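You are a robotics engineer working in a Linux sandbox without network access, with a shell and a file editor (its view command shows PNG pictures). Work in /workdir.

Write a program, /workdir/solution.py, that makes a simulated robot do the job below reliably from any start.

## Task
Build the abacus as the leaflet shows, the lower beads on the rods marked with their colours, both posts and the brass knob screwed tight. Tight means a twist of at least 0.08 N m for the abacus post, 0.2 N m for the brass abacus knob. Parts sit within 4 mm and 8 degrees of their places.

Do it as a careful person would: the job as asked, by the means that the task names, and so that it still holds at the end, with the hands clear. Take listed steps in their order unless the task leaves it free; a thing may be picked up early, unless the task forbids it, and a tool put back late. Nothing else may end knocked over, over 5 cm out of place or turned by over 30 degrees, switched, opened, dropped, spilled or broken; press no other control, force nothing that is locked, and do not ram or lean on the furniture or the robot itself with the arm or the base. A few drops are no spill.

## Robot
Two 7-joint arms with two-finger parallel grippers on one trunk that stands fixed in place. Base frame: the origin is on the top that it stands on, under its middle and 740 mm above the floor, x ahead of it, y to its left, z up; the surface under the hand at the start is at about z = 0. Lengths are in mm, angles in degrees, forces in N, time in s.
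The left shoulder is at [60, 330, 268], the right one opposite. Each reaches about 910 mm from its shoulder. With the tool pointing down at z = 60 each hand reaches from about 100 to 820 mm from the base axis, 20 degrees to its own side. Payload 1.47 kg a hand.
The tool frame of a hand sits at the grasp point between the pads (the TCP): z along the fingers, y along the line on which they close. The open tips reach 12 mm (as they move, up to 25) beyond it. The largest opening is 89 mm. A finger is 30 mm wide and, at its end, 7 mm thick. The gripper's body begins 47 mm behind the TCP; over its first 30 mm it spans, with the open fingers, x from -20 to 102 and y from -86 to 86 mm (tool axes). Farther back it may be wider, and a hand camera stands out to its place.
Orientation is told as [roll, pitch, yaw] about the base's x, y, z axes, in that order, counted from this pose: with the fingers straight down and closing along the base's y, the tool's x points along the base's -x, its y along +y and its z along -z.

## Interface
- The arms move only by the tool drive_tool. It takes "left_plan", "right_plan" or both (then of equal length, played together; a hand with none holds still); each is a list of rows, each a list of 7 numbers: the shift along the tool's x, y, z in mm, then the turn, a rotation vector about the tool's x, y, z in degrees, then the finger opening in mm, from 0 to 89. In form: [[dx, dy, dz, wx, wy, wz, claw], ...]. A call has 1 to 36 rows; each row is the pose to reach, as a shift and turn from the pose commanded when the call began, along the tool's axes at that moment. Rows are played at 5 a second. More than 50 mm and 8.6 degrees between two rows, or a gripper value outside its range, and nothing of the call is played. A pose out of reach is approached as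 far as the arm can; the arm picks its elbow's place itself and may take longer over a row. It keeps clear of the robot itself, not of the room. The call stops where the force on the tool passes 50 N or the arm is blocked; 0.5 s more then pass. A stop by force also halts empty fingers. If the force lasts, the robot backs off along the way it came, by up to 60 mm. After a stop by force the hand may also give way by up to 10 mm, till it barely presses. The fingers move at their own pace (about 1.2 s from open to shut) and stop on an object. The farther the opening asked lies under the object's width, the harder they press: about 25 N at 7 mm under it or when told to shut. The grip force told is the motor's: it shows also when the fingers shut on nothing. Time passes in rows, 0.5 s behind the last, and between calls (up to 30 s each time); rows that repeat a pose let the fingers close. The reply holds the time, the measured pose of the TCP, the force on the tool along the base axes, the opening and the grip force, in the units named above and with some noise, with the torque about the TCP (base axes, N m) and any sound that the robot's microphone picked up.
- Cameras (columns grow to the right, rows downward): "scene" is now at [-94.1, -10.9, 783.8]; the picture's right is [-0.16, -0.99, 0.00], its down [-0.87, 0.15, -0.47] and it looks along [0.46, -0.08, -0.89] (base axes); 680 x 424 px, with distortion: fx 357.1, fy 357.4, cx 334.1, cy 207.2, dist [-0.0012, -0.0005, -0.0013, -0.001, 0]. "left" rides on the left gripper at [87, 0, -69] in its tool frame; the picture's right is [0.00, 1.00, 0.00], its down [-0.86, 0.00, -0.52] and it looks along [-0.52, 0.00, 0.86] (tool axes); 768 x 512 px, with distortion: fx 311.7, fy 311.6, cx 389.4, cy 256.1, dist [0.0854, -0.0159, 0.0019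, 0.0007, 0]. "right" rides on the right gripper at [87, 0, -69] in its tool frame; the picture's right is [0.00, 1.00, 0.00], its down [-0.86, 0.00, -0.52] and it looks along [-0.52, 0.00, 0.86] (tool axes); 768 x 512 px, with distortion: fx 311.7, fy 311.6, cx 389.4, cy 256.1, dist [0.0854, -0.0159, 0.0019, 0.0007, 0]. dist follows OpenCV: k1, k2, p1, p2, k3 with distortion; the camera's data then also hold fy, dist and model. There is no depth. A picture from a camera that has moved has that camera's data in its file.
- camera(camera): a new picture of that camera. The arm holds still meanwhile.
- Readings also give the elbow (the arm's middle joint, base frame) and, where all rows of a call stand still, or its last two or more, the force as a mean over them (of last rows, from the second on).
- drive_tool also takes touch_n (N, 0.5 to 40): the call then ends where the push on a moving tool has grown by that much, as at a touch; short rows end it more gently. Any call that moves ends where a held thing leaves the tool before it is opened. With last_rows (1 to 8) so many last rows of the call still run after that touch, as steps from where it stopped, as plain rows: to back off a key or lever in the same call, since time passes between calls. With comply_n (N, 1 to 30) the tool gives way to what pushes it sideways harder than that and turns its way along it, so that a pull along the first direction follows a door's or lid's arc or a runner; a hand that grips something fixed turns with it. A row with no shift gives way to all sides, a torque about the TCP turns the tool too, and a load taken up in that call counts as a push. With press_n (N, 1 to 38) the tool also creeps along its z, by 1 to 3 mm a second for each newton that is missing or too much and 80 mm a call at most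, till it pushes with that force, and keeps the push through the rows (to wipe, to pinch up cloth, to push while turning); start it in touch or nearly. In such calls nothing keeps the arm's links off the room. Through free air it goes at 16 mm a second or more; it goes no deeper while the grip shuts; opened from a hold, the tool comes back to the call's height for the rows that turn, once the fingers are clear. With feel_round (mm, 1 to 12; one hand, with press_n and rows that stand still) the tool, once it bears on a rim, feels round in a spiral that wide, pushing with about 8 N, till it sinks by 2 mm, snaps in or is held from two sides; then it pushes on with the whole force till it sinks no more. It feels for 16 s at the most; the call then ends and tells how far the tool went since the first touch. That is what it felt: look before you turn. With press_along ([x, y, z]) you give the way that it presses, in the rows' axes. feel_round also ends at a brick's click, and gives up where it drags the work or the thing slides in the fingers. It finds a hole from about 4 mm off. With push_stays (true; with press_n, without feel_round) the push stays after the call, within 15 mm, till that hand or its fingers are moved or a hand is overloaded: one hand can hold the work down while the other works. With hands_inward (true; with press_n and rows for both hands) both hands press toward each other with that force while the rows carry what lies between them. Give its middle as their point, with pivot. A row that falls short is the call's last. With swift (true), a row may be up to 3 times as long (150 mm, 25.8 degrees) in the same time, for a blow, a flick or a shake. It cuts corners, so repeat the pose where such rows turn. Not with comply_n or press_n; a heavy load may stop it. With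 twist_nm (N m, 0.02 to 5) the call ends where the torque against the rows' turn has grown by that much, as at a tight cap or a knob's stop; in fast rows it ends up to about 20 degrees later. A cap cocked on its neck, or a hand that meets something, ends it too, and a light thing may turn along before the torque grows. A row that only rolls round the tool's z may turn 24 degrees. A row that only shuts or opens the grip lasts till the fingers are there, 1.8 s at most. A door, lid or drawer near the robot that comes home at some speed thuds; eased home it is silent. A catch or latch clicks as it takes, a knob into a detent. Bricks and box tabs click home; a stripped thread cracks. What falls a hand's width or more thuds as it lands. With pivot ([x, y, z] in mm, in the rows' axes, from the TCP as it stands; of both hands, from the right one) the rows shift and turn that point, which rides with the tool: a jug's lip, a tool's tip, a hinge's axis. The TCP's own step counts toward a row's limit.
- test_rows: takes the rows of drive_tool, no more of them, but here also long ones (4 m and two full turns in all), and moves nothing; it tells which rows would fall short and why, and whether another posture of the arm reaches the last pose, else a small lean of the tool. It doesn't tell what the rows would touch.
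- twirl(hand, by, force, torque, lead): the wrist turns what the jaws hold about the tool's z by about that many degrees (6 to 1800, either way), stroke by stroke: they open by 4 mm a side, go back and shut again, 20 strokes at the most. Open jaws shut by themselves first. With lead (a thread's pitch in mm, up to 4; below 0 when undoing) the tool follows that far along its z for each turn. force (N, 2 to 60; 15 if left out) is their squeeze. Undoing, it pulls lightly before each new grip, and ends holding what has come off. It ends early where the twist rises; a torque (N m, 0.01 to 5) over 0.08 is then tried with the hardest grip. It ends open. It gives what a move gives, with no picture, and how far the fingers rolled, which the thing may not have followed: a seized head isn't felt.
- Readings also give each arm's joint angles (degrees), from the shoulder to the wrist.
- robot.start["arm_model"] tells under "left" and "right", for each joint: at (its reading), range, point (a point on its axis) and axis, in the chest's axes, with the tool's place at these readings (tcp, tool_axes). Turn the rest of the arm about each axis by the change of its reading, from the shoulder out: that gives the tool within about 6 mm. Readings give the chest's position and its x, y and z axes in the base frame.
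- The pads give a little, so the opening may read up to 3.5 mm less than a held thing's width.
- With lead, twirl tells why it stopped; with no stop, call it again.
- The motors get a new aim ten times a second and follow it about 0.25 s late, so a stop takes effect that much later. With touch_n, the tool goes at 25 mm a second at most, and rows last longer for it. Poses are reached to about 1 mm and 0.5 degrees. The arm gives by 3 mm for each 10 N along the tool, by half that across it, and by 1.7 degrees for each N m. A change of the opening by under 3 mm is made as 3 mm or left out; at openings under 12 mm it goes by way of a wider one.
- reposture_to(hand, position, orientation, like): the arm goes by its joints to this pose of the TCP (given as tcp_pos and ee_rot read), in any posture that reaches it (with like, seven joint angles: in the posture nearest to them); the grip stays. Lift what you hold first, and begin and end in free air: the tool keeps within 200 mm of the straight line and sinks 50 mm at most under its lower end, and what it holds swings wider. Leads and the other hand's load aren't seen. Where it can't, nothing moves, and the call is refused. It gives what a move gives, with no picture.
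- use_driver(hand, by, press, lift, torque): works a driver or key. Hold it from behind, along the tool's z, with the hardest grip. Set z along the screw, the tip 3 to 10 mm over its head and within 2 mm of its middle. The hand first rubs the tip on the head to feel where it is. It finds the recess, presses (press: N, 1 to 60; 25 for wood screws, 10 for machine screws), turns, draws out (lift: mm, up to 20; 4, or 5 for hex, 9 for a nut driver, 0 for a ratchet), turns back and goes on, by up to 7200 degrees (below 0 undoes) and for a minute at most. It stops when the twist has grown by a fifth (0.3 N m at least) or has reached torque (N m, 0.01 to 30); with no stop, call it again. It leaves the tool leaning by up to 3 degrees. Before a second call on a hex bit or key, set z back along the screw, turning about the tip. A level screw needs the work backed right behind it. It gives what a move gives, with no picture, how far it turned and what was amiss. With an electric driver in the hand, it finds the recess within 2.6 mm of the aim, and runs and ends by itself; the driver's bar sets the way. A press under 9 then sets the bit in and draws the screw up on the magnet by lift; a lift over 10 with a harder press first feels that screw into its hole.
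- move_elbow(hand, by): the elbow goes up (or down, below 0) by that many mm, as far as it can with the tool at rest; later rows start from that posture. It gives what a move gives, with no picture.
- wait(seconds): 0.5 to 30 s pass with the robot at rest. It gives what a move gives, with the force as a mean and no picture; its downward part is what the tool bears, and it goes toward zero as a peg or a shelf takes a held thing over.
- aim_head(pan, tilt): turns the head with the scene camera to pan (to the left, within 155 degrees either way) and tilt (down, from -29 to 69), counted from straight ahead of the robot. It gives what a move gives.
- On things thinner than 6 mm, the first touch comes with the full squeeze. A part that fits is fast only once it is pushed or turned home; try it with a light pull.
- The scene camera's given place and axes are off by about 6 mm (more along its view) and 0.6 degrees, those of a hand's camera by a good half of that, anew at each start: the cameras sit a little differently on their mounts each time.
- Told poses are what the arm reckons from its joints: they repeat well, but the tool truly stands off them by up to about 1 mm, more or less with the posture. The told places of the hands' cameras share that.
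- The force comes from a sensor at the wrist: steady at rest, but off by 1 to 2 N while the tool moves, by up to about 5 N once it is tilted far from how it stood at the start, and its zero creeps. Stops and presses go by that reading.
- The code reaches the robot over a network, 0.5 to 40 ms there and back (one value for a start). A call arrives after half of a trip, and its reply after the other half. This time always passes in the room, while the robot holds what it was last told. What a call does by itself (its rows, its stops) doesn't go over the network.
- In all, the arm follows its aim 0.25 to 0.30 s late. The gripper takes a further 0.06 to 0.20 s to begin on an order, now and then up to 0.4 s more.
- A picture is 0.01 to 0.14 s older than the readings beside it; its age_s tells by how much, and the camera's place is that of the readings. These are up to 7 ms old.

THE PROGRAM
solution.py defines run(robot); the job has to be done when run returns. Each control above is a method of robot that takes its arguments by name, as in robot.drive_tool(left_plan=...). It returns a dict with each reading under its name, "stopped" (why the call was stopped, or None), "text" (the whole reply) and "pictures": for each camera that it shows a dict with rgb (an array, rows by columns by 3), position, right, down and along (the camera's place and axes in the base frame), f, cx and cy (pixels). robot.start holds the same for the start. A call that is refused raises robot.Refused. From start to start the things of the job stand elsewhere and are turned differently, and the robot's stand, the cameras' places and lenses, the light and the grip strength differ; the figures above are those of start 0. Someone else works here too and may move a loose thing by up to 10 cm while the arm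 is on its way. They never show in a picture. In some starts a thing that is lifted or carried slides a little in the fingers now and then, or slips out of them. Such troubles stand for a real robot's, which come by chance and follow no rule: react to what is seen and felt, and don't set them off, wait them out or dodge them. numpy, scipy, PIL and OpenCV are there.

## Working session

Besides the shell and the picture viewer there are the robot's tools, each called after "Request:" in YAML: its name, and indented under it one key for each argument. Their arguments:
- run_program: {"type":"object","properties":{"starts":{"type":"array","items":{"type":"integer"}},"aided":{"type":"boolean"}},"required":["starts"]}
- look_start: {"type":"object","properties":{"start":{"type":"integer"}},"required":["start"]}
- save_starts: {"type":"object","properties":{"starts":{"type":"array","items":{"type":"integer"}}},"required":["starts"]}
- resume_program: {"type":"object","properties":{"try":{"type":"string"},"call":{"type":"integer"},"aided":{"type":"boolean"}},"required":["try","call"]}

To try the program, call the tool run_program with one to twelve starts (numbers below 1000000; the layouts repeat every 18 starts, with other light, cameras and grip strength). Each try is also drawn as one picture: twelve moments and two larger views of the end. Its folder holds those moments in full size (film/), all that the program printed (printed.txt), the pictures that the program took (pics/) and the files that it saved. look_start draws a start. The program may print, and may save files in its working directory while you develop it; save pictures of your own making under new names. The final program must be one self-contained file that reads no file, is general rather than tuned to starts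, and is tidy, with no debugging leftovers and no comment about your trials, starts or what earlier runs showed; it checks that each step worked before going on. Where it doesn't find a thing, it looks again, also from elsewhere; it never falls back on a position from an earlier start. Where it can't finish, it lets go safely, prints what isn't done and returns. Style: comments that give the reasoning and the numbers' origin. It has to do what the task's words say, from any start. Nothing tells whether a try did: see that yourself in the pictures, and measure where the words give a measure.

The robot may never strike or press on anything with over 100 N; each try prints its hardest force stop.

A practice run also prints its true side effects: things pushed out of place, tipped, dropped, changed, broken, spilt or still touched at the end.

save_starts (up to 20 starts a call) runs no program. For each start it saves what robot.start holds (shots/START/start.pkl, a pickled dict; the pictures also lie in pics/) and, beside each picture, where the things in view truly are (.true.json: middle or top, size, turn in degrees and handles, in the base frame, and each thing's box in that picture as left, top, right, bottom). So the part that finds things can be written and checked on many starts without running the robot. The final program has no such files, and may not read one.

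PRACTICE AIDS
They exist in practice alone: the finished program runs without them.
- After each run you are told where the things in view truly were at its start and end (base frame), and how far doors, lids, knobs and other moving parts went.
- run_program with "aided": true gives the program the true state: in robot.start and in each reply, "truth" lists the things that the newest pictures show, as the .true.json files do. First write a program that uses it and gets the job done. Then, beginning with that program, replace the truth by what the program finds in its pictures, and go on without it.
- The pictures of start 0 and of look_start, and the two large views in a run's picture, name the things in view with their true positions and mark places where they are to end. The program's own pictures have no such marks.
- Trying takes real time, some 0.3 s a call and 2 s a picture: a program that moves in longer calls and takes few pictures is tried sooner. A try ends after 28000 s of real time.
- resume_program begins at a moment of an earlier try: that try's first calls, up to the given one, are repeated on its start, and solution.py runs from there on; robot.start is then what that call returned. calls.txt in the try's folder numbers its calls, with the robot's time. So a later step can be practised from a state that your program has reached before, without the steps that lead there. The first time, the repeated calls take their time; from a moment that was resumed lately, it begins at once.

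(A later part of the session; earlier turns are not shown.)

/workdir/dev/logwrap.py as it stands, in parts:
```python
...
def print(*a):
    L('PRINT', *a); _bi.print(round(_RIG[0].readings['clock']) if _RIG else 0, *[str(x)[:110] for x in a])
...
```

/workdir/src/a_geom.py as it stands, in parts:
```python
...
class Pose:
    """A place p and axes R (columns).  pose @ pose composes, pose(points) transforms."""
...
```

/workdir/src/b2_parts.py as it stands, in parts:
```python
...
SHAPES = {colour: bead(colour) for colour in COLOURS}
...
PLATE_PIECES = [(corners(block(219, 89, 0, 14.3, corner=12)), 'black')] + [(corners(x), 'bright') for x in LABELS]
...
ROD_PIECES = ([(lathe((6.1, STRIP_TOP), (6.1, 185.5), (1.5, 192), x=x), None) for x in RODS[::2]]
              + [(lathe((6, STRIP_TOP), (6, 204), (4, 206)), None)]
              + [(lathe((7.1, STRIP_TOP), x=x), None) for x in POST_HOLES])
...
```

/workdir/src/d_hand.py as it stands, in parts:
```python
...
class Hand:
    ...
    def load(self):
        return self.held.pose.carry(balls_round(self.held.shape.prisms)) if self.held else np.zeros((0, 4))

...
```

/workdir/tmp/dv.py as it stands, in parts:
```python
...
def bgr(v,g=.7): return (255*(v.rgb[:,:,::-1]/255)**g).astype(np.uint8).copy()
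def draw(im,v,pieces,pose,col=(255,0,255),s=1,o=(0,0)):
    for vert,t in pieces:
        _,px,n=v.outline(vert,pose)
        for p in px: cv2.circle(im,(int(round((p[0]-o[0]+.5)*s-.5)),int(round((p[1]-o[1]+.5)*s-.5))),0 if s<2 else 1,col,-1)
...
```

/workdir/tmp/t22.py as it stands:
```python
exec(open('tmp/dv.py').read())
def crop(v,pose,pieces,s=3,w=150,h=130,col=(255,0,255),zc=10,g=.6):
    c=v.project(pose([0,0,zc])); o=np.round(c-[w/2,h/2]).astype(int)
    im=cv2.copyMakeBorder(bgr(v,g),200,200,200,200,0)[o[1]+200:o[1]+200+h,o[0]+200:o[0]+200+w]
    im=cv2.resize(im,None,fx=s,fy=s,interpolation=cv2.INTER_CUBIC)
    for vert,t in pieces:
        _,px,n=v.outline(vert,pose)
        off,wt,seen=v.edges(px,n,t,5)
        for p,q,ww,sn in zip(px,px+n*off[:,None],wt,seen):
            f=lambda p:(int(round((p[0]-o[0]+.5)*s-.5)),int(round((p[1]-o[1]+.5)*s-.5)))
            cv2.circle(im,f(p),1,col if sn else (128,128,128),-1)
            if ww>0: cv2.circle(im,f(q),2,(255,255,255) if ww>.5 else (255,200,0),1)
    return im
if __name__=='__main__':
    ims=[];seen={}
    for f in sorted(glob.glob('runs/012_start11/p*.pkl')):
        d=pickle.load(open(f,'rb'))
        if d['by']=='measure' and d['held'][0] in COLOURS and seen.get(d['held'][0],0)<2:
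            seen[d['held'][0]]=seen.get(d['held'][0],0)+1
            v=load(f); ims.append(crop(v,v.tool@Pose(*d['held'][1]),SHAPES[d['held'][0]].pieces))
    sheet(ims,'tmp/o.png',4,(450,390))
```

Request:
run_program:
  starts: [11,0,1,3,4,5]
  aided: true

```text
start 11: the program ran to its end; ended at 1188 s after 682 calls; force stops 0; side effects: none; picture: runs/013_start11/film.png
truly, at the start (base frame, mm): toy abacus base middle [410.0, -80.0, 103.0], turned -90.0 degrees; green abacus bead middle [545.0, 44.0, 10.0], turned -4.0 degrees; green abacus bead middle [535.0, 239.0, 10.0], turned -81.0 degrees; green abacus bead middle [321.0, -408.0, 10.0], turned 152.0 degrees; green abacus bead middle [327.0, -114.0, 10.0], turned 21.0 degrees; yellow abacus bead middle [507.0, -257.0, 10.0], turned -27.0 degrees; yellow abacus bead middle [473.0, -504.0, 10.0], turned 49.0 degrees; yellow abacus bead middle [183.0, -334.0, 10.0], turned -101.0 degrees; yellow abacus bead middle [174.0, 111.0, 10.0], turned 115.0 degrees; blue abacus bead middle [315.0, 70.0, 10.0], turned 128.0 degrees; blue abacus bead middle [227.0, -95.0, 10.0], turned -156.0 degrees; blue abacus bead middle [319.0, 264.0, 10.0], turned -106.0 degrees; blue abacus bead middle [469.0, 324.0, 10.0], turned -66.0 degrees; red abacus bead middle [242.0, 40.0, 10.0], turned -68.0 degrees; red abacus bead middle [371.0, 144.0, 10.0], turned 17.0 degrees; red abacus bead middle [547.0, 149.0, 10.0], turned 134.0 degrees
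truly, at the end (base frame, mm): toy abacus base middle [410.0, -80.0, 103.0], turned -91.0 degrees; green abacus bead middle [410.0, -36.0, 102.0], turned 84.0 degrees; green abacus bead middle [410.0, -37.0, 82.0], turned 145.0 degrees; green abacus bead middle [410.0, -37.0, 62.0], turned -77.0 degrees; green abacus bead middle [410.0, -37.0, 42.0], turned -50.0 degrees; yellow abacus bead middle [410.0, -80.0, 102.0], turned -10.0 degrees; yellow abacus bead middle [410.0, -81.0, 62.0], turned -139.0 degrees; yellow abacus bead middle [410.0, -80.0, 82.0], turned -143.0 degrees; yellow abacus bead middle [410.0, -80.0, 42.0], turned 74.0 degrees; blue abacus bead middle [410.0, -125.0, 42.0], turned 111.0 degrees; blue abacus bead middle [410.0, -125.0, 62.0], turned -97.0 degrees; blue abacus bead middle [410.0, -125.0, 82.0], turned -165.0 degrees; blue abacus bead middle [410.0, -124.0, 102.0], turned 155.0 degrees; red abacus bead middle [410.0, -80.0, 152.0], turned -115.0 degrees; red abacus bead middle [411.0, -36.0, 152.0], turned -74.0 degrees; red abacus bead middle [409.0, -124.0, 152.0], turned 102.0 degrees
1074 Trying again: stopped in row 2 (right hand): the held thing left the tool; the commanded pose is now the measured one
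1184 Stopped: a knob part within reach is not to be found. Not mounted: knob.

start 0: the program ran to its end; ended at 1243 s after 667 calls; force stops 0; side effects: none; picture: runs/013_start0/film.png
truly, at the start (base frame, mm): toy abacus base middle [380.0, -98.0, 103.0], turned -90.0 degrees; green abacus bead middle [197.0, -161.0, 10.0], turned -179.0 degrees; green abacus bead middle [356.0, 79.0, 10.0], turned -21.0 degrees; green abacus bead middle [239.0, -105.0, 10.0], turned -108.0 degrees; green abacus bead middle [295.0, 263.0, 10.0], turned 117.0 degrees; yellow abacus bead middle [76.0, -198.0, 10.0], turned -72.0 degrees; yellow abacus bead middle [294.0, -21.0, 10.0], turned 100.0 degrees; yellow abacus bead middle [524.0, -153.0, 10.0], turned -136.0 degrees; yellow abacus bead middle [76.0, 222.0, 10.0], turned 172.0 degrees; blue abacus bead middle [104.0, 84.0, 10.0], turned -24.0 degrees; blue abacus bead middle [448.0, -451.0, 10.0], turned 137.0 degrees; blue abacus bead middle [213.0, 18.0, 10.0], turned -172.0 degrees; blue abacus bead middle [379.0, 256.0, 10.0], turned -140.0 degrees; red abacus bead middle [196.0, -386.0, 10.0], turned 123.0 degrees; red abacus bead middle [142.0, 184.0, 10.0], turned -100.0 degrees; red abacus bead middle [501.0, 28.0, 10.0], turned 97.0 degrees
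truly, at the end (base frame, mm): toy abacus base middle [380.0, -97.0, 103.0], turned -89.0 degrees; green abacus bead middle [380.0, -54.0, 62.0], turned -91.0 degrees; green abacus bead middle [379.0, -54.0, 42.0], turned -106.0 degrees; green abacus bead middle [379.0, -53.0, 102.0], turned -41.0 degrees; green abacus bead middle [379.0, -53.0, 82.0], turned -145.0 degrees; yellow abacus bead middle [381.0, -98.0, 82.0], turned -5.0 degrees; yellow abacus bead middle [381.0, -97.0, 62.0], turned 58.0 degrees; yellow abacus bead middle [381.0, -98.0, 42.0], turned -70.0 degrees; yellow abacus bead middle [380.0, -98.0, 102.0], turned -165.0 degrees; blue abacus bead middle [381.0, -142.0, 102.0], turned -160.0 degrees; blue abacus bead middle [381.0, -142.0, 82.0], turned -178.0 degrees; blue abacus bead middle [381.0, -142.0, 42.0], turned -122.0 degrees; blue abacus bead middle [381.0, -142.0, 62.0], turned 75.0 degrees; red abacus bead middle [381.0, -141.0, 152.0], turned -151.0 degrees; red abacus bead middle [381.0, -98.0, 152.0], turned -34.0 degrees; red abacus bead middle [380.0, -53.0, 152.0], turned 116.0 degrees
584 Trying again: the yellow part does not go on
1239 The abacus is built.

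start 1: the program ran to its end; ended at 939 s after 548 calls; force stops 0; side effects: none; picture: runs/013_start1/film.png
truly, at the start (base frame, mm): toy abacus base middle [470.0, -23.0, 103.0], turned -126.0 degrees; green abacus bead middle [414.0, 376.0, 10.0], turned 80.0 degrees; green abacus bead middle [197.0, 304.0, 10.0], turned -71.0 degrees; green abacus bead middle [506.0, -197.0, 10.0], turned 125.0 degrees; green abacus bead middle [299.0, -19.0, 10.0], turned -76.0 degrees; yellow abacus bead middle [264.0, -252.0, 10.0], turned 58.0 degrees; yellow abacus bead middle [189.0, -321.0, 10.0], turned -83.0 degrees; yellow abacus bead middle [170.0, 0.0, 10.0], turned -175.0 degrees; yellow abacus bead middle [273.0, 375.0, 10.0], turned 38.0 degrees; blue abacus bead middle [206.0, 142.0, 10.0], turned -86.0 degrees; blue abacus bead middle [412.0, -226.0, 10.0], turned 98.0 degrees; blue abacus bead middle [480.0, 184.0, 10.0], turned -131.0 degrees; blue abacus bead middle [326.0, 154.0, 10.0], turned -69.0 degrees; red abacus bead middle [287.0, -369.0, 10.0], turned 18.0 degrees; red abacus bead middle [389.0, 314.0, 10.0], turned 79.0 degrees; red abacus bead middle [240.0, 241.0, 10.0], turned 63.0 degrees
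truly, at the end (base frame, mm): toy abacus base middle [469.0, -23.0, 103.0], turned -126.0 degrees; green abacus bead middle [495.0, 13.0, 82.0], turned 7.0 degrees; green abacus bead middle [496.0, 13.0, 102.0], turned -35.0 degrees; green abacus bead middle [496.0, 12.0, 42.0], turned 110.0 degrees; green abacus bead middle [496.0, 13.0, 62.0], turned -114.0 degrees; yellow abacus bead middle [470.0, -23.0, 62.0], turned -32.0 degrees; yellow abacus bead middle [469.0, -23.0, 102.0], turned 42.0 degrees; yellow abacus bead middle [469.0, -23.0, 42.0], turned 135.0 degrees; yellow abacus bead middle [470.0, -23.0, 82.0], turned 40.0 degrees; blue abacus bead middle [444.0, -58.0, 102.0], turned -49.0 degrees; blue abacus bead middle [444.0, -59.0, 42.0], turned 72.0 degrees; blue abacus bead middle [443.0, -58.0, 62.0], turned 167.0 degrees; blue abacus bead middle [443.0, -58.0, 82.0], turned 24.0 degrees; red abacus bead middle [443.0, -59.0, 152.0], turned 44.0 degrees; red abacus bead middle [496.0, 13.0, 152.0], turned -32.0 degrees; red abacus bead middle [469.0, -23.0, 152.0], turned 14.0 degrees
848 Trying again: no grip on a rail part
865 Trying again: no grip on a rail part
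883 Trying again: no grip on a rail part
900 Trying again: no grip on a rail part
918 Trying again: no grip on a rail part
936 Trying again: no grip on a rail part
936 Stopped: no grip on a rail part. Not mounted: rail, knob.

start 3: the program ran to its end; ended at 1059 s after 566 calls; force stops 0; side effects: none; picture: runs/013_start3/film.png
truly, at the start (base frame, mm): toy abacus base middle [398.0, -176.0, 103.0], turned 6.0 degrees; green abacus bead middle [396.0, 116.0, 10.0], turned -138.0 degrees; green abacus bead middle [159.0, -151.0, 10.0], turned 68.0 degrees; green abacus bead middle [117.0, -533.0, 10.0], turned 75.0 degrees; green abacus bead middle [346.0, -42.0, 10.0], turned -144.0 degrees; yellow abacus bead middle [371.0, -323.0, 10.0], turned -36.0 degrees; yellow abacus bead middle [292.0, -304.0, 10.0], turned 25.0 degrees; yellow abacus bead middle [234.0, -240.0, 10.0], turned 155.0 degrees; yellow abacus bead middle [194.0, -5.0, 10.0], turned 64.0 degrees; blue abacus bead middle [484.0, -23.0, 10.0], turned 124.0 degrees; blue abacus bead middle [223.0, -319.0, 10.0], turned 127.0 degrees; blue abacus bead middle [232.0, -169.0, 10.0], turned 60.0 degrees; blue abacus bead middle [353.0, 17.0, 10.0], turned 175.0 degrees; red abacus bead middle [334.0, -423.0, 10.0], turned -160.0 degrees; red abacus bead middle [121.0, 44.0, 10.0], turned -162.0 degrees; red abacus bead middle [320.0, 220.0, 10.0], turned -168.0 degrees
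truly, at the end (base frame, mm): toy abacus base middle [401.0, -193.0, 103.0], turned 14.0 degrees; green abacus bead middle [358.0, -203.0, 42.0], turned 160.0 degrees; green abacus bead middle [358.0, -203.0, 82.0], turned 150.0 degrees; green abacus bead middle [358.0, -204.0, 102.0], turned 136.0 degrees; green abacus bead middle [358.0, -203.0, 62.0], turned 88.0 degrees; yellow abacus bead middle [401.0, -193.0, 102.0], turned -96.0 degrees; yellow abacus bead middle [401.0, -192.0, 62.0], turned 107.0 degrees; yellow abacus bead middle [401.0, -193.0, 82.0], turned 137.0 degrees; yellow abacus bead middle [400.0, -193.0, 42.0], turned 48.0 degrees; blue abacus bead middle [444.0, -182.0, 82.0], turned 73.0 degrees; blue abacus bead middle [443.0, -182.0, 102.0], turned 180.0 degrees; blue abacus bead middle [443.0, -183.0, 62.0], turned 38.0 degrees; blue abacus bead middle [444.0, -182.0, 42.0], turned 99.0 degrees; red abacus bead middle [358.0, -204.0, 152.0], turned -105.0 degrees; red abacus bead middle [443.0, -183.0, 152.0], turned 50.0 degrees; red abacus bead middle [401.0, -192.0, 152.0], turned -155.0 degrees
854 Trying again: the beam part does not go on
995 Trying again: the rail part does not go on
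1037 Trying again: the base is not under the hand
1039 Trying again: the base is not under the hand
1041 Trying again: the base is not under the hand
1042 Trying again: the base is not under the hand
1043 Trying again: the base is not under the hand
1045 Trying again: the base is not under the hand
1045 Stopped: the base is not under the hand. Not mounted: knob.

start 4: the program ran to its end; ended at 226 s after 84 calls; force stops 0; side effects: sb base is still touched; picture: runs/013_start4/film.png
truly, at the start (base frame, mm): toy abacus base middle [328.0, -121.0, 103.0], turned -164.0 degrees; green abacus bead middle [353.0, 81.0, 10.0], turned -5.0 degrees; green abacus bead middle [436.0, 63.0, 10.0], turned -40.0 degrees; green abacus bead middle [155.0, -323.0, 10.0], turned 129.0 degrees; green abacus bead middle [56.0, 78.0, 10.0], turned 5.0 degrees; yellow abacus bead middle [157.0, -218.0, 10.0], turned 73.0 degrees; yellow abacus bead middle [507.0, -160.0, 10.0], turned 86.0 degrees; yellow abacus bead middle [628.0, -344.0, 10.0], turned -18.0 degrees; yellow abacus bead middle [191.0, 191.0, 10.0], turned -169.0 degrees; blue abacus bead middle [409.0, -4.0, 10.0], turned -2.0 degrees; blue abacus bead middle [185.0, 50.0, 10.0], turned 28.0 degrees; blue abacus bead middle [495.0, -53.0, 10.0], turned -36.0 degrees; red abacus bead middle [242.0, -249.0, 10.0], turned 4.0 degrees; red abacus bead middle [526.0, 33.0, 10.0], turned 78.0 degrees; red abacus bead middle [373.0, 326.0, 10.0], turned 68.0 degrees; white abacus beam middle [473.0, 208.0, 6.0], turned 16.0 degrees
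truly, at the end (base frame, mm): toy abacus base middle [333.0, -135.0, 108.0], turned -160.0 degrees; green abacus bead middle [353.0, 81.0, 10.0], turned -5.0 degrees; green abacus bead middle [436.0, 63.0, 10.0], turned -40.0 degrees; green abacus bead middle [155.0, -323.0, 10.0], turned 129.0 degrees; green abacus bead middle [56.0, 78.0, 10.0], turned 5.0 degrees; yellow abacus bead middle [157.0, -218.0, 10.0], turned 73.0 degrees; yellow abacus bead middle [507.0, -160.0, 10.0], turned 86.0 degrees; yellow abacus bead middle [628.0, -344.0, 10.0], turned -18.0 degrees; yellow abacus bead middle [191.0, 191.0, 10.0], turned -169.0 degrees; blue abacus bead middle [409.0, -4.0, 10.0], turned -2.0 degrees; blue abacus bead middle [156.0, -449.0, 10.0], turned 1.0 degrees; blue abacus bead middle [185.0, 50.0, 10.0], turned 28.0 degrees; blue abacus bead middle [495.0, -53.0, 10.0], turned -36.0 degrees; red abacus bead middle [242.0, -249.0, 10.0], turned 4.0 degrees; red abacus bead middle [526.0, 33.0, 10.0], turned 78.0 degrees; red abacus bead middle [373.0, 326.0, 10.0], turned 68.0 degrees
221 Trying again: stopped in row 12 (right hand): the arm was blocked (upper arm on something outside); the commanded pose is no
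221 Trying again: stopped in row 2 (right hand): the arm was blocked (upper arm on something outside); the commanded pose is now
222 Trying again: stopped in row 2 (right hand): the arm was blocked (upper arm on something outside); the commanded pose is now
223 Trying again: stopped in row 2 (right hand): the arm was blocked (upper arm on something outside); the commanded pose is now
224 Trying again: stopped in row 2 (right hand): the arm was blocked (upper arm on something outside); the commanded pose is now
225 Trying again: stopped in row 2 (right hand): the arm was blocked (upper arm on something outside); the commanded pose is now
225 Stopped: stopped in row 2 (right hand): the arm was blocked (upper arm on something outside); the commanded po

start 5: the program ran to its end; ended at 965 s after 511 calls; force stops 0; side effects: none; picture: runs/013_start5/film.png
truly, at the start (base frame, mm): toy abacus base middle [297.0, -86.0, 103.0], turned -91.0 degrees; green abacus bead middle [180.0, -2.0, 10.0], turned 47.0 degrees; green abacus bead middle [118.0, -121.0, 10.0], turned 133.0 degrees; green abacus bead middle [203.0, -337.0, 10.0], turned -102.0 degrees; green abacus bead middle [435.0, -13.0, 10.0], turned 56.0 degrees; yellow abacus bead middle [163.0, -200.0, 10.0], turned 12.0 degrees; yellow abacus bead middle [386.0, -418.0, 10.0], turned 78.0 degrees; yellow abacus bead middle [347.0, 140.0, 10.0], turned -41.0 degrees; blue abacus bead middle [357.0, 78.0, 10.0], turned -78.0 degrees; blue abacus bead middle [135.0, -267.0, 10.0], turned 145.0 degrees; blue abacus bead middle [156.0, 195.0, 10.0], turned 118.0 degrees; blue abacus bead middle [87.0, 45.0, 10.0], turned -179.0 degrees; red abacus bead middle [477.0, -383.0,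 10.0], turned 89.0 degrees; red abacus bead middle [257.0, 102.0, 10.0], turned 85.0 degrees; red abacus bead middle [251.0, 157.0, 10.0], turned -10.0 degrees; white abacus beam middle [426.0, -182.0, 6.0], turned 86.0 degrees
truly, at the end (base frame, mm): toy abacus base middle [296.0, -86.0, 103.0], turned -91.0 degrees; green abacus bead middle [297.0, -42.0, 62.0], turned 121.0 degrees; green abacus bead middle [298.0, -42.0, 82.0], turned 78.0 degrees; green abacus bead middle [298.0, -42.0, 102.0], turned -172.0 degrees; green abacus bead middle [297.0, -42.0, 42.0], turned 108.0 degrees; yellow abacus bead middle [297.0, -86.0, 82.0], turned -92.0 degrees; yellow abacus bead middle [297.0, -87.0, 102.0], turned 34.0 degrees; yellow abacus bead middle [296.0, -85.0, 62.0], turned 55.0 degrees; yellow abacus bead middle [296.0, -85.0, 42.0], turned -125.0 degrees; blue abacus bead middle [296.0, -131.0, 42.0], turned -120.0 degrees; blue abacus bead middle [380.0, 120.0, 10.0], turned -132.0 degrees; blue abacus bead middle [296.0, -130.0, 62.0], turned 35.0 degrees; blue abacus bead middle [295.0, -130.0, 82.0], turned 48.0 degrees; red abacus bead middle [477.0, -383.0, 10.0], turned 89.0 degrees; red abacus bead middle [257.0, 102.0, 10.0], turned 85.0 degrees; red abacus bead middle [251.0, 157.0, 10.0], turned -10.0 degrees
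631 Trying again: the yellow part does not go on
945 Trying again: the blue part sits askew in the fingers
946 Trying again: the blue part sits askew in the fingers
947 Trying again: the blue part sits askew in the fingers
948 Trying again: the blue part sits askew in the fingers
949 Trying again: the blue part sits askew in the fingers
950 Trying again: the blue part sits askew in the fingers
950 Stopped: the blue part sits askew in the fingers. Not mounted: blue, beam, red, red, red, rail, knob.
```

```bash
cd /workdir; python3 tmp/sum.py 013 | cut -c1-1500; echo; awk '$1>1050 && $1<1090' runs/013_start11/log.txt | cut -c1-200 | grep -v "observe\|fit_base" | head -32
```

```text
013_start0 done 20 t= 1242.6: 201 seat post [0.46, 0.33, 0.2]; 344 seat post [0.18, 0.31, 0.09]; 522 held 1.8,-1.4,0.8; 583  ! the yellow part does not go on; 1012 held -3.9,2.0,0.4; 1239 seat knob [0.45, 0.2, 0.0]; 1239  The abacus is built.
013_start1 done 18 t=  938.8: 206 seat post [0.2, 0.16, 0.0]; 353 seat post [0.19, 0.14, 0.0]; 758 held 1.7,-0.3,0.5; 848  ! no grip on a rail part; 865  ! no grip on a rail part; 882  ! no grip on a rail part; 900  ! no grip on a rail part; 917  ! no grip on a rail part; 935  ! no grip on a rail part; 935  Stopped: no grip on a rail part. Not mounted: rail, knob.
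013_start3 done 19 t= 1058.8: 85 held 0.3,0.5,0.0 BASE MOVED; 202 seat post [0.1, 0.0, 0.0]; 446 seat post [0.0, 0.0, 0.0]; 845 held 1.8,-1.4,0.7; 854  ! the beam part does not go on; 857 held 0.6,-0.1,3.9; 994  ! the rail part does not go on; 1010 seat rail [0.48, 0.13, 0.16]; 1037  ! the base is not under the hand; 1039  ! the base is not under the hand; 1040  ! the base is not under the hand; 1042  ! the base is not under the hand; 1043  ! the base is not under the hand; 1044  ! the base is not under the hand; 1044  Stopped: the base is not under the hand. Not mounted: knob.
013_start4 done 1 t=  225.8: 207 seat post [0.2, 0.16, 0.0]; 220  stopped in row 12 (right hand): the arm was blocked (upper arm on something outside); the commanded; 220  ! stopped in row 12 (right hand): the arm was blocked (upper arm on s; 221  stopped in row 2 (right hand): the arm was blocked (upper arm on something outside); the commanded ; 221  ! stopped in row 2 (right hand): the arm was blocked (upper arm on so; 222  stopped in row 2 (right hand): the arm was blocked (upper arm on something outside); the commanded ; 222  ! stopped in row 2 (right hand): the arm was blocked (upper arm on so; 223  stopped in row 2 (right hand): the arm was blocked (upper arm on something outside); the commanded ; 223  ! stopped in row 2 (right hand): the arm was blocked (upper arm on so; 224  stopped in row 2 (right hand): the arm was blocked (upper arm on something outside); the commanded ; 224  ! stopped in row 2 (right hand): the arm was blocked (upper arm on so; 224  stopped in row 2 (right hand): the arm was blocked (upper arm on something outside); the commanded ; 224  ! stopped in row 2 (right hand): the arm was blocked (upper arm on so; 224  Stopped: stopped in row 2 (right hand): the arm was blocked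 (upper ar; 225  stopped in row 2 (right hand): the arm was blocked (upper arm on something outside); the commanded 
013_start5 done 13 t=  964.7: 227 seat post [0.31, 0.24, 0.1]; 631  ! the yellow part does not go on; 944  ! the blue part sits askew in the fingers; 945  ! the blue part sits askew in the fingers; 946  ! the blue part sits askew in the fingers; 948  ! the blue part sits askew in the fingers; 949  ! the blue part sits askew in the fingers; 950  ! the blue part sits askew in the fingers; 950  Stopped: the blue part sits askew in the fingers. Not mounted: blue, 
013_start11 done 19 t= 1188.1: 198 seat post [0.43, 0.29, 0.21]; 405 seat post [0.41, 0.3, 0.17]; 1040 held -4.9,2.3,0.4; 1073  the grip shut on nothing ; 1074  stopped in row 2 (right hand): the held thing left the tool; the commanded pose is now the measured; 1074  ! stopped in row 2 (right hand): the held thing left the tool; the co; 1157 OFFLIKE; 1161 OFFLIKE; 1166 OFFLIKE; 1183 OFFLIKE; 1184  Stopped: a knob part within reach is not to be found. Not mounted: kn

 1050.1   drive_* r [404.9, -76.3, 240.6] [0.1, -0.4, -34.8] g27.2 F[0.3, 0.4, 0.0] q[35, -8, 1, 124, 0, 64, -109]   
 1051.0   drive_* r [404.0, -75.6, 237.6] [0.1, -0.4, -34.7] g27.2 F[0.4, 0.3, 0.0] q[36, -8, 1, 124, 0, 64, -109]   
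 1052.5   drive_* r [404.6, -75.2, 232.3] [0.1, -0.4, -34.7] g27.2 F[0.0, 0.3, 1.0] q[35, -8, 1, 125, 0, 63, -109]  STOP stopped in row 5 (right hand): the force on the tool changed by as much as was 
 1053.3   drive_  r [404.4, -75.9, 235.1] [0.1, -0.4, -34.8] g27.2 F[0.4, 0.4, -0.2] q[35, -8, 1, 125, 0, 63, -109]   
 1054.0   drive_  r [404.0, -75.6, 247.2] [0.1, -0.4, -34.7] g27.2 F[0.4, 0.4, 0.1] q[35, -9, 1, 123, 0, 65, -109]   
 1054.7   drive_  r [407.7, -77.4, 248.2] [-0.2, -0.4, -34.4] g27.2 F[0.5, 0.5, -0.2] q[35, -8, 1, 123, 0, 66, -109]   
 1055.7   drive_* r [407.6, -77.4, 243.8] [-0.2, -0.4, -34.5] g27.2 F[0.3, 0.3, -0.1] q[35, -8, 1, 123, 0, 65, -109]   
 1056.6   drive_* r [407.6, -77.4, 240.6] [-0.2, -0.4, -34.5] g27.2 F[0.3, 0.3, 0.1] q[35, -8, 1, 124, 0, 64, -109]   
 1057.5   drive_* r [407.2, -77.7, 237.9] [-0.2, -0.4, -34.5] g27.2 F[0.3, 0.3, 0.0] q[35, -8, 1, 124, 0, 64, -109]   
 1059.0   drive_* r [407.2, -77.4, 232.1] [-0.1, -0.4, -34.5] g27.2 F[0.6, 0.6, 1.0] q[35, -8, 1, 125, 0, 63, -109]  STOP stopped in row 5 (right hand): the force on the tool changed by as much as was
 1059.7   drive_  r [406.6, -77.5, 234.9] [-0.1, -0.4, -34.5] g27.2 F[0.3, 0.1, -0.1] q[35, -8, 1, 124, 0, 63, -109]   
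 1060.5   drive_  r [406.7, -77.1, 246.9] [-0.1, -0.4, -34.5] g27.2 F[0.3, 0.5, 0.0] q[35, -8, 1, 123, 0, 65, -109]   
 1061.2   drive_  r [404.5, -77.9, 248.6] [-0.1, -0.4, -34.5] g27.2 F[0.3, 0.3, -0.3] q[35, -9, 1, 123, 0, 66, -109]   
 1062.1   drive_* r [404.6, -77.2, 243.5] [-0.2, -0.4, -34.5] g27.2 F[-0.2, 0.0, -0.1] q[35, -9, 1, 124, 0, 65, -109]   
 1063.1   drive_* r [404.3, -77.2, 241.1] [-0.1, -0.4, -34.5] g27.2 F[0.5, 0.3, 0.0] q[35, -8, 1, 124, 0, 64, -109]   
 1064.0   drive_* r [404.1, -77.0, 238.1] [-0.2, -0.4, -34.5] g27.2 F[0.4, 0.2, -0.1] q[35, -8, 1, 124, 0, 64, -109]   
 1065.6   drive_* r [405.2, -76.9, 232.0] [-0.2, -0.4, -34.5] g27.2 F[0.0, 0.1, 1.1] q[35, -8, 1, 125, 0, 63, -109]  STOP stopped in row 5 (right hand): the force on the tool changed by as much as was
 1065.6 insert: knob at [  0.4  -0.8 203.2][-0.2 -0.  56.2] (0.1s)
 1069.1   drive_  r [414.6, -76.6, 232.0] [-0.1, -0.3, -154.5] g27.2 F[0.5, 0.2, 0.4] q[27, -6, 8, 123, 1, 63, 9]   
 1070.3   drive_  r [414.5, -76.6, 232.0] [-0.1, -0.3, -154.4] g35.1 F[0.3, 0.3, 0.4] q[27, -6, 8, 123, 1, 63, 9] {'heard': 'thud'}  
 1071.0   drive_  r [410.1, -79.6, 228.5] [-0.1, -0.3, -154.4] g35.1 F[0.3, 0.5, 0.4] q[27, -7, 8, 124, 1, 63, 9]   
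 1073.0   twirl  r [410.2, -80.1, 230.6] [-0.1, -0.4, -154.4] g0.0 F[0.1, 0.3, 1.3] q[27, -7, 8, 124, 1, 63, 9]  STOP the grip shut on nothing 
 1074.0   drive_  r [411.1, -79.9, 252.8] [-0.1, -0.3, -154.4] g0.0 F[0.3, 0.3, 0.4] q[27, -8, 8, 122, 1, 67, 9]  STOP stopped in row 2 (right hand): the held thing left the tool; the commanded pose i
 1074.0 PRINT Trying again: stopped in row 2 (right hand): the held thing left the tool; the commanded pose is now the measured one
 1075.0   PIC 116 right recover
 1075.0 best_grip: None (0.0s)
 1077.4   repost  l [317.6, 330.2, 547.1] [0.0, 0.0, -179.9] g44.8 F[0.2, 1.4, 1.1] q[-1, -25, 0, 85, 0, 120, 0]   
 1079.4   repost  r [317.7, -330.1, 547.6] [0.0, 0.3, 179.9] g0.0 F[0.4, 0.6, 0.6] q[0, -25, 0, 85, 0, 120, 0]   
 1080.8   aim_he  r [318.0, -329.8, 547.3] [0.1, 0.2, 179.9] g0.0 F[0.3, 0.5, 0.4] q[0, -25, 0, 85, 0, 120, 0]   
 1081.9   PIC 117 scene head_views
 1083.4   aim_he  r [318.0, -329.8, 547.3] [0.1, 0.2, 179.9] g0.0 F[0.3, 0.6, 0.3] q[0, -25, 0, 85, 0, 120, 0]   
 1084.4   PIC 118 scene head_views
```

View /workdir/runs/013_start0/film.png

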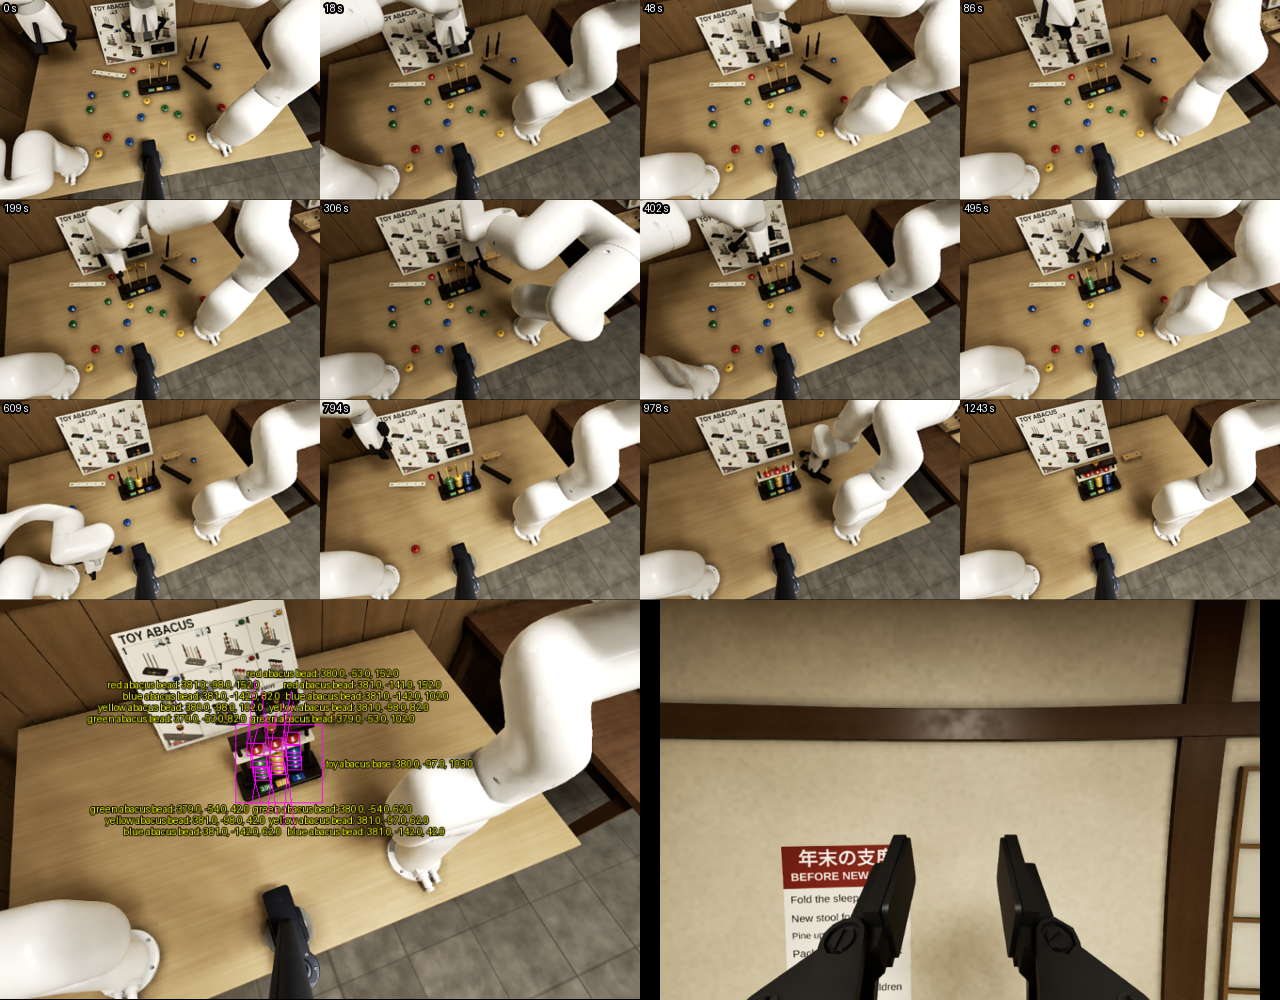

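```bash
cd /workdir; cat > tmp/t29.py <<'E'
import sys; sys.argv=sys.argv; __name__='x'
exec(open('tmp/t22.py').read())
ims=[]
def first(run,kind,t0):
    for f in sorted(glob.glob(f'runs/{run}/p*.pkl')):
        d=pickle.load(open(f,'rb'))
        if d['by']=='measure' and d['held'][0]==kind and d['read']['clock']>t0: return f
for run,kind,t0 in (('013_start0','knob',0),('013_start11','knob',0),('013_start3','knob',0),('013_start5','blue',940)):
    f=first(run,kind,t0); v=load(f); print(f,v.d['held'][1][0]); ims.append(crop(v,v.tool@Pose(*v.d['held'][1]),SHAPES[kind].pieces,s=3,w=128,h=128))
top=np.hstack(ims); ims=[]
for run,kind,t0 in (('013_start3','knob',0),('013_start5','blue',940)):
    v=load(first(run,kind,t0)); im=bgr(v); draw(im,v,PLATE_PIECES+ROD_PIECES,Pose(*v.d['base'])); ims.append(im)
cv2.imwrite('tmp/o.png',np.vstack([top,np.hstack(ims)]))
E
python3 tmp/t29.py;  awk '$1>1005 && $1<1245' runs/013_start0/log.txt | cut -c1-210 | grep  "STOP\|twirl\|insert\|fit m" | cut -c1-130 | tail -12; awk '$1>925 && $1<946' runs/013_start5/log.txt | cut -c1-170 | tail -22
```

```text
runs/013_start0/p113.pkl [-0.27  0.   25.9 ]
runs/013_start11/p115.pkl [-0.51  0.   26.2 ]
runs/013_start3/p105.pkl [-0.14  0.   25.8 ]
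runs/013_start5/p097.pkl [ 0.14  0.   26.6 ]
 1024.8   drive_* r [376.3, -94.2, 232.9] [-0.3, -0.6, -33.3] g26.4 F[-0.1, 0.4, 0.2] q[27, -14, 10, 131, 2, 63, -112]  STOP stopp
 1031.5   drive_* r [379.0, -95.8, 233.0] [0.2, -0.5, -32.8] g26.4 F[-0.1, 0.5, 0.2] q[27, -15, 9, 131, 2, 63, -113]  STOP stopped
 1038.3   drive_* r [376.3, -96.1, 232.9] [0.5, -0.6, -33.3] g26.4 F[0.2, 0.5, 0.2] q[27, -15, 9, 132, 2, 62, -112]  STOP stopped 
 1045.1   drive_* r [377.9, -93.8, 232.8] [0.0, -0.7, -32.8] g26.4 F[-0.2, 0.7, 0.2] q[27, -14, 9, 131, 2, 63, -112]  STOP stopped
 1052.0   drive_* r [377.8, -96.8, 232.9] [-0.1, -0.3, -33.3] g26.4 F[0.1, 0.6, 0.4] q[27, -15, 9, 131, 2, 63, -112]  STOP stopped
 1058.8   drive_* r [379.1, -94.5, 232.9] [-0.1, -0.3, -32.8] g26.4 F[0.0, 0.4, 0.5] q[27, -14, 9, 131, 2, 63, -113]  STOP stopped
 1065.6   drive_* r [374.8, -93.9, 233.0] [0.4, -0.6, -33.3] g26.4 F[-0.2, 0.5, 0.3] q[27, -15, 9, 132, 2, 62, -112]  STOP stopped
 1072.4   drive_* r [380.8, -97.5, 231.2] [-0.2, -0.3, -32.8] g26.4 F[0.3, -0.2, -0.2] q[27, -14, 9, 131, 2, 63, -113]  STOP stopp
 1072.4 insert: knob at [  2.2   3.3 202.7][-0.2  0.1 56.2] (0.1s)
 1141.8   twirl  r [380.2, -98.1, 226.3] [0.2, -0.2, 16.1] g41.2 F[0.1, 0.4, -0.1] q[-33, -32, 60, 131, 29, 69, 176] {'fingers rol
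 1203.6   twirl  r [380.7, -97.6, 224.4] [0.2, -0.5, 15.6] g41.2 F[0.2, 0.4, -0.1] q[-34, -32, 61, 131, 30, 68, 176] {'fingers rol
 1237.2   twirl  r [379.8, -97.8, 224.0] [-0.1, 0.1, 168.4] g41.2 F[0.2, 0.5, -0.5] q[-1, -17, 34, 132, 11, 62, 39] {'fingers roll
  929.2 best_grip: blue [380.3 119.9   0. ][  0.    0.  -90.2] ev 2.0 left cost 4 len 240.0 [380.3 119.9  26.5][  0.    0.  -75.2] (0.1s)
  930.7   drive_  l [379.7, 119.8, 266.7] [0.0, -0.1, -75.0] g49.6 F[0.3, 0.2, -0.3] q[44, -18, -10, 129, -3, 69, 141]   
  931.7   PIC 95 left pick
  931.7 observe: 3 shown of 6 (0.2s)
  931.7 best_grip: blue [379.5 119.9   0. ][0. 0. 0.] ev 3.0 left cost 4 len 240.0 [379.5 119.9  26.5][   0.    0. -105.] (0.1s)
  933.8   drive_  l [379.3, 120.6, 86.1] [-0.2, 0.0, -104.8] g49.6 F[0.5, -0.2, -0.6] q[46, -2, -12, 146, -1, 36, 109]   
  934.8   PIC 96 left pick
  934.8 observe: 3 shown of 6 (0.1s)
  934.8 best_grip: blue [379.9 119.3   0. ][0. 0. 0.] ev 3.8 left cost 1 len 240.0 [379.9 119.3  26.5][   0.    0. -105.] (0.1s)
  934.8   test_rows every row is in reach
  938.5   drive_* l [379.9, 119.1, 26.6] [-0.2, 0.0, -105.3] g49.6 F[0.5, -0.2, -0.4] q[45, 8, -11, 147, 4, 25, 105]   
  939.8   drive_  l [379.9, 119.1, 26.7] [-0.2, 0.0, -105.3] g35.2 F[0.5, -0.1, -0.2] q[45, 8, -11, 147, 4, 25, 105]   
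  941.8   drive_  l [379.7, 119.5, 265.3] [-0.2, 0.1, -105.2] g35.2 F[0.3, -0.1, -0.7] q[48, -18, -13, 129, -4, 69, 112]   
  943.6   drive_  l [296.1, -131.5, 267.4] [0.1, 0.0, -90.6] g35.2 F[0.5, -0.1, -0.4] q[58, 8, 6, 101, -1, 71, 153]   
  944.6   PIC 97 left measure
  944.6     fit measure sup 0.26 step [ 1.  -0.4 -1.4  0.   0.2 -0. ] 
  944.6     fit measure sup 0.57 step [-1.3  0.5  1.7  0.   0.3 -0. ] 
  944.6 PRINT Trying again: the blue part sits askew in the fingers
  945.7   PIC 98 left measure
  945.7     fit measure sup 0.28 step [ 0.9 -0.5 -1.5  0.   0.2 -0. ] 
  945.7     fit measure sup 0.55 step [-1.2  0.5  1.7  0.   0.3 -0. ] 
  945.7 PRINT Trying again: the blue part sits askew in the fingers
```

View /workdir/tmp/o.png

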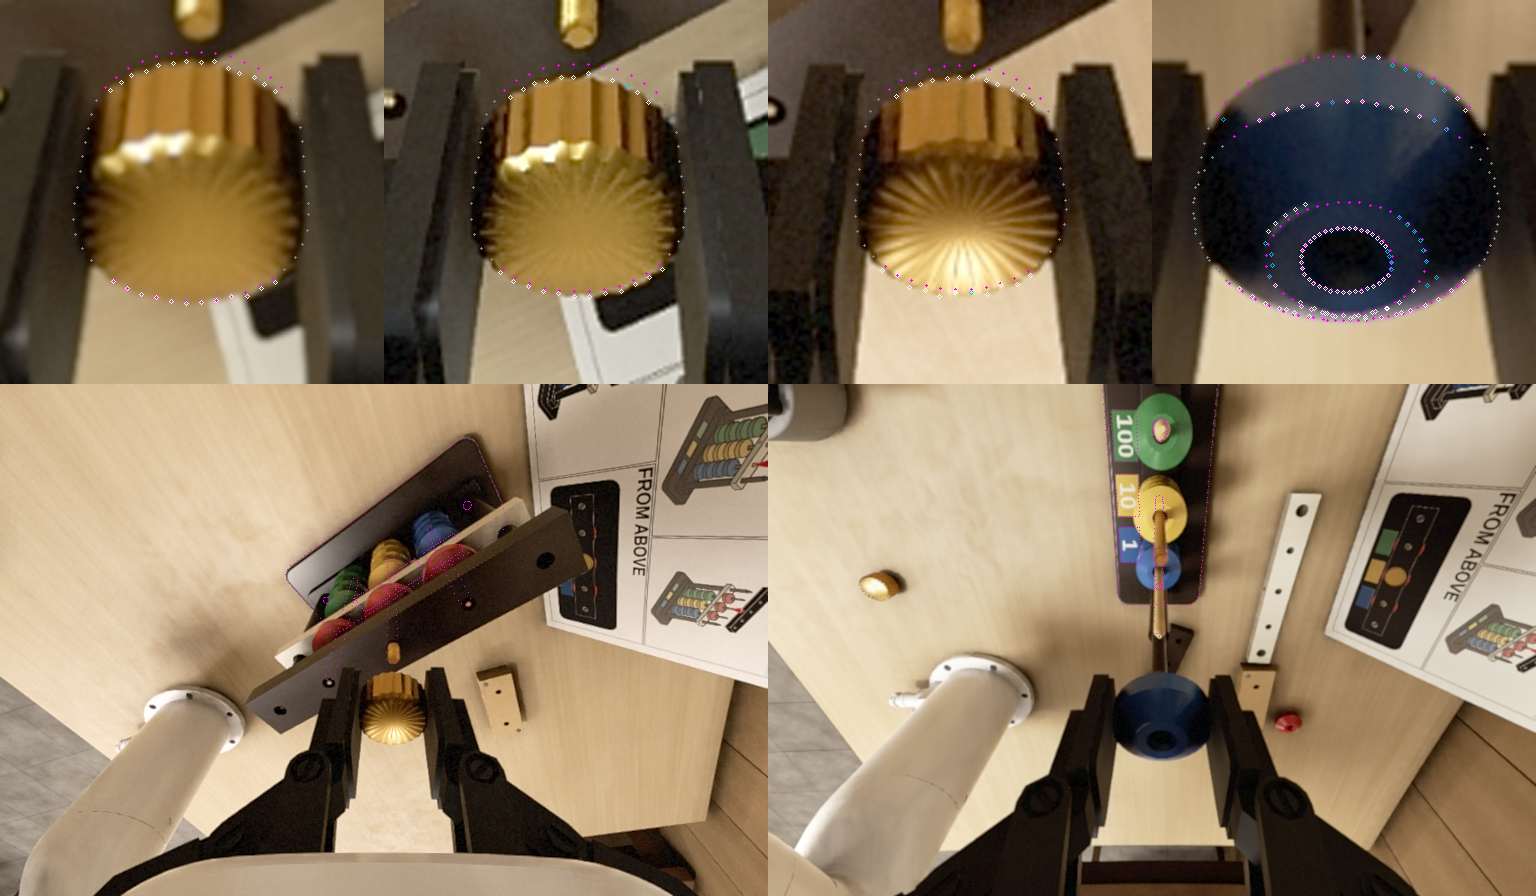

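```bash
cd /workdir; awk '$1>200 && $1<222' runs/013_start4/log.txt | cut -c1-230 | grep -v "observe\|fit_base"; echo;  awk '$1>820 && $1<850' runs/013_start1/log.txt | cut -c1-170 | grep -v "fit_base\|aim_he" | tail -28; grep survey: runs/013_start1/log.txt | grep -o "('rail[^)]*)"
```

```text
  204.7   twirl  r [406.5, -98.4, 179.9] [0.0, 0.2, 80.1] g15.6 F[-0.3, -0.1, 0.0] q[10, -7, 23, 132, 3, 54, 131] {'fingers rolled': 318.0, 'strokes': 5} STOP the twist at the wrist rose to the torque asked for 
  206.8   drive_  r [407.1, -98.1, 396.6] [0.0, 0.2, 80.1] g15.6 F[-0.3, 0.2, -0.1] q[9, -11, 22, 100, 4, 90, 130]   
  207.8   PIC 17 right is_seated
  207.8 find_base: True [ 329.1 -122.     0. ][   0.     0.  -163.4] (0.0s)
  207.8 SEAT post [0.2, 0.16, 0.0]
  207.8 mount: DONE post [-81.   0.  21.] real 249 (1.7s)
  207.8 best_grip: post [ 519.9 -370.1    9. ][0. 0. 0.] ev 1.9 right cost 3 len 240.0 [ 519.9 -370.1  168. ][ 0.  0. 30.] (0.1s)
  210.2   drive_  r [519.8, -370.6, 407.8] [-0.1, 0.2, 30.0] g23.6 F[-0.4, 0.4, 0.0] q[-9, -1, 4, 88, 0, 93, 145]   
  211.2   PIC 18 right pick
  211.2 best_grip: post [ 519.9 -370.1    9. ][0. 0. 0.] ev 2.3 right cost 3 len 240.0 [ 519.9 -370.1  168. ][ 0.  0. 30.] (0.1s)
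  213.1   drive_  r [519.6, -368.8, 228.6] [0.2, -0.1, 30.1] g23.6 F[-0.2, 0.0, -0.2] q[-9, -2, 4, 118, 0, 63, 145]   
  214.1   PIC 19 right pick
  214.1 best_grip: post [ 519.7 -370.3    9. ][0. 0. 0.] ev 2.8 right cost 1 len 240.0 [ 519.7 -370.3  168. ][ 0.  0. 30.] (0.1s)
  215.6   PIC 20 right sight
  220.6   drive_  r [520.4, -370.7, 237.5] [0.8, -1.6, -53.6] g23.6 F[-0.1, 0.3, 0.0] q[-126, -96, 53, 112, 82, 125, 176]  STOP stopped in row 12 (right hand): the arm was blocked (upper arm on something outside); the commanded po
  220.6 PRINT Trying again: stopped in row 12 (right hand): the arm was blocked (upper arm on something outside); the commanded pose is now the measured one
  221.4   drive_  r [521.0, -367.0, 245.1] [1.7, -1.6, -53.3] g23.6 F[-0.2, 0.1, -0.2] q[-127, -96, 51, 111, 83, 127, 176]  STOP stopped in row 2 (right hand): the arm was blocked (upper arm on something outside); the commanded po
  221.4 PRINT Trying again: stopped in row 2 (right hand): the arm was blocked (upper arm on something outside); the commanded pose is now the measured one

  828.1   drive_  r [443.1, -59.2, 265.9] [0.4, 0.2, -126.1] g45.7 F[-0.5, 0.1, 0.3] q[-7, -2, 42, 113, 1, 69, -20]   
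  829.1   PIC 89 right is_seated
  829.1 find_base: True [469.9 -23.8   0. ][   0.     0.  -126.3] (0.0s)
  829.1 SEAT red [0.86, 0.24, 0.28]
  829.1 mount: DONE red [ 44.   0. 142.] real 1092 (0.7s)
  829.1 best_grip: rail [ 246.8 -122.5    0. ][  0.    0.  168.7] ev 7.5 right cost 6 len 240.0 [ 246.8 -122.5   26.5][  0.    0.  168.7] (0.0s)
  831.6   repost  r [246.4, -122.8, 266.6] [0.1, 0.1, 168.5] g45.7 F[-0.8, 0.2, 0.0] q[48, -40, 0, 145, 0, 75, 59]   
  832.6   PIC 90 right pick
  832.6 observe: 0 shown of 2 (0.2s)
  832.6 best_grip: None (0.0s)
  835.4   repost  l [317.2, 329.9, 547.1] [0.1, 0.1, 179.9] g44.3 F[0.0, -0.4, -0.3] q[-1, -25, 1, 85, 0, 120, 0]   
  837.3   repost  r [317.5, -329.9, 548.2] [-0.4, 0.0, 179.8] g45.7 F[-0.6, -0.1, 0.4] q[0, -25, 0, 85, 0, 120, 0]   
  839.8   PIC 91 scene head_views
  839.8 observe: 1 shown of 1 (0.2s)
  839.8 best_grip: None (0.0s)
  842.5   PIC 92 scene head_views
  842.5 observe: 1 shown of 2 (0.2s)
  842.5 best_grip: rail [ 240.1 -126.6    0. ][  0.    0.  168.8] ev 1.0 left cost 7 len 240.0 [ 240.1 -126.6   26.5][  0.    0.  168.8] (0.0s)
  842.5 best_grip: rail [ 240.1 -126.6    0. ][  0.    0.  168.8] ev 1.0 left cost 7 len 240.0 [ 240.1 -126.6   26.5][  0.    0.  168.8] (0.0s)
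  845.2   repost  r [326.7, -329.7, 1082.0] [179.3, 65.1, -0.7] g45.7 F[-0.5, -0.1, 0.3] q[-8, -10, 4, 34, 5, 40, -2]   
  847.3   repost  l [239.9, -126.4, 266.5] [0.0, 0.0, 168.8] g44.3 F[-0.1, -0.3, -0.2] q[58, 3, 11, 107, -1, 70, 58]   
  848.3   PIC 93 left pick
  848.3 observe: 0 shown of 2 (0.2s)
  848.3 best_grip: None (0.0s)
  848.3 PRINT Trying again: no grip on a rail part
  849.6   PIC 94 left recover
  849.6 observe: 0 shown of 1 (0.3s)
  849.6 best_grip: None (0.0s)
('rail', 250, -123, 2.5)
('rail', 535, -416, 0.5)
```

```bash
cd /workdir; python3 - <<'E'
import cv2,glob,numpy as np
a=cv2.imread('runs/013_start4/film.png')[600:,:640]; b=cv2.imread('runs/013_start1/film.png')[600:,:640]
cv2.imwrite('tmp/o.png',np.hstack([a,b]))
E
```

```text
(no output)
```

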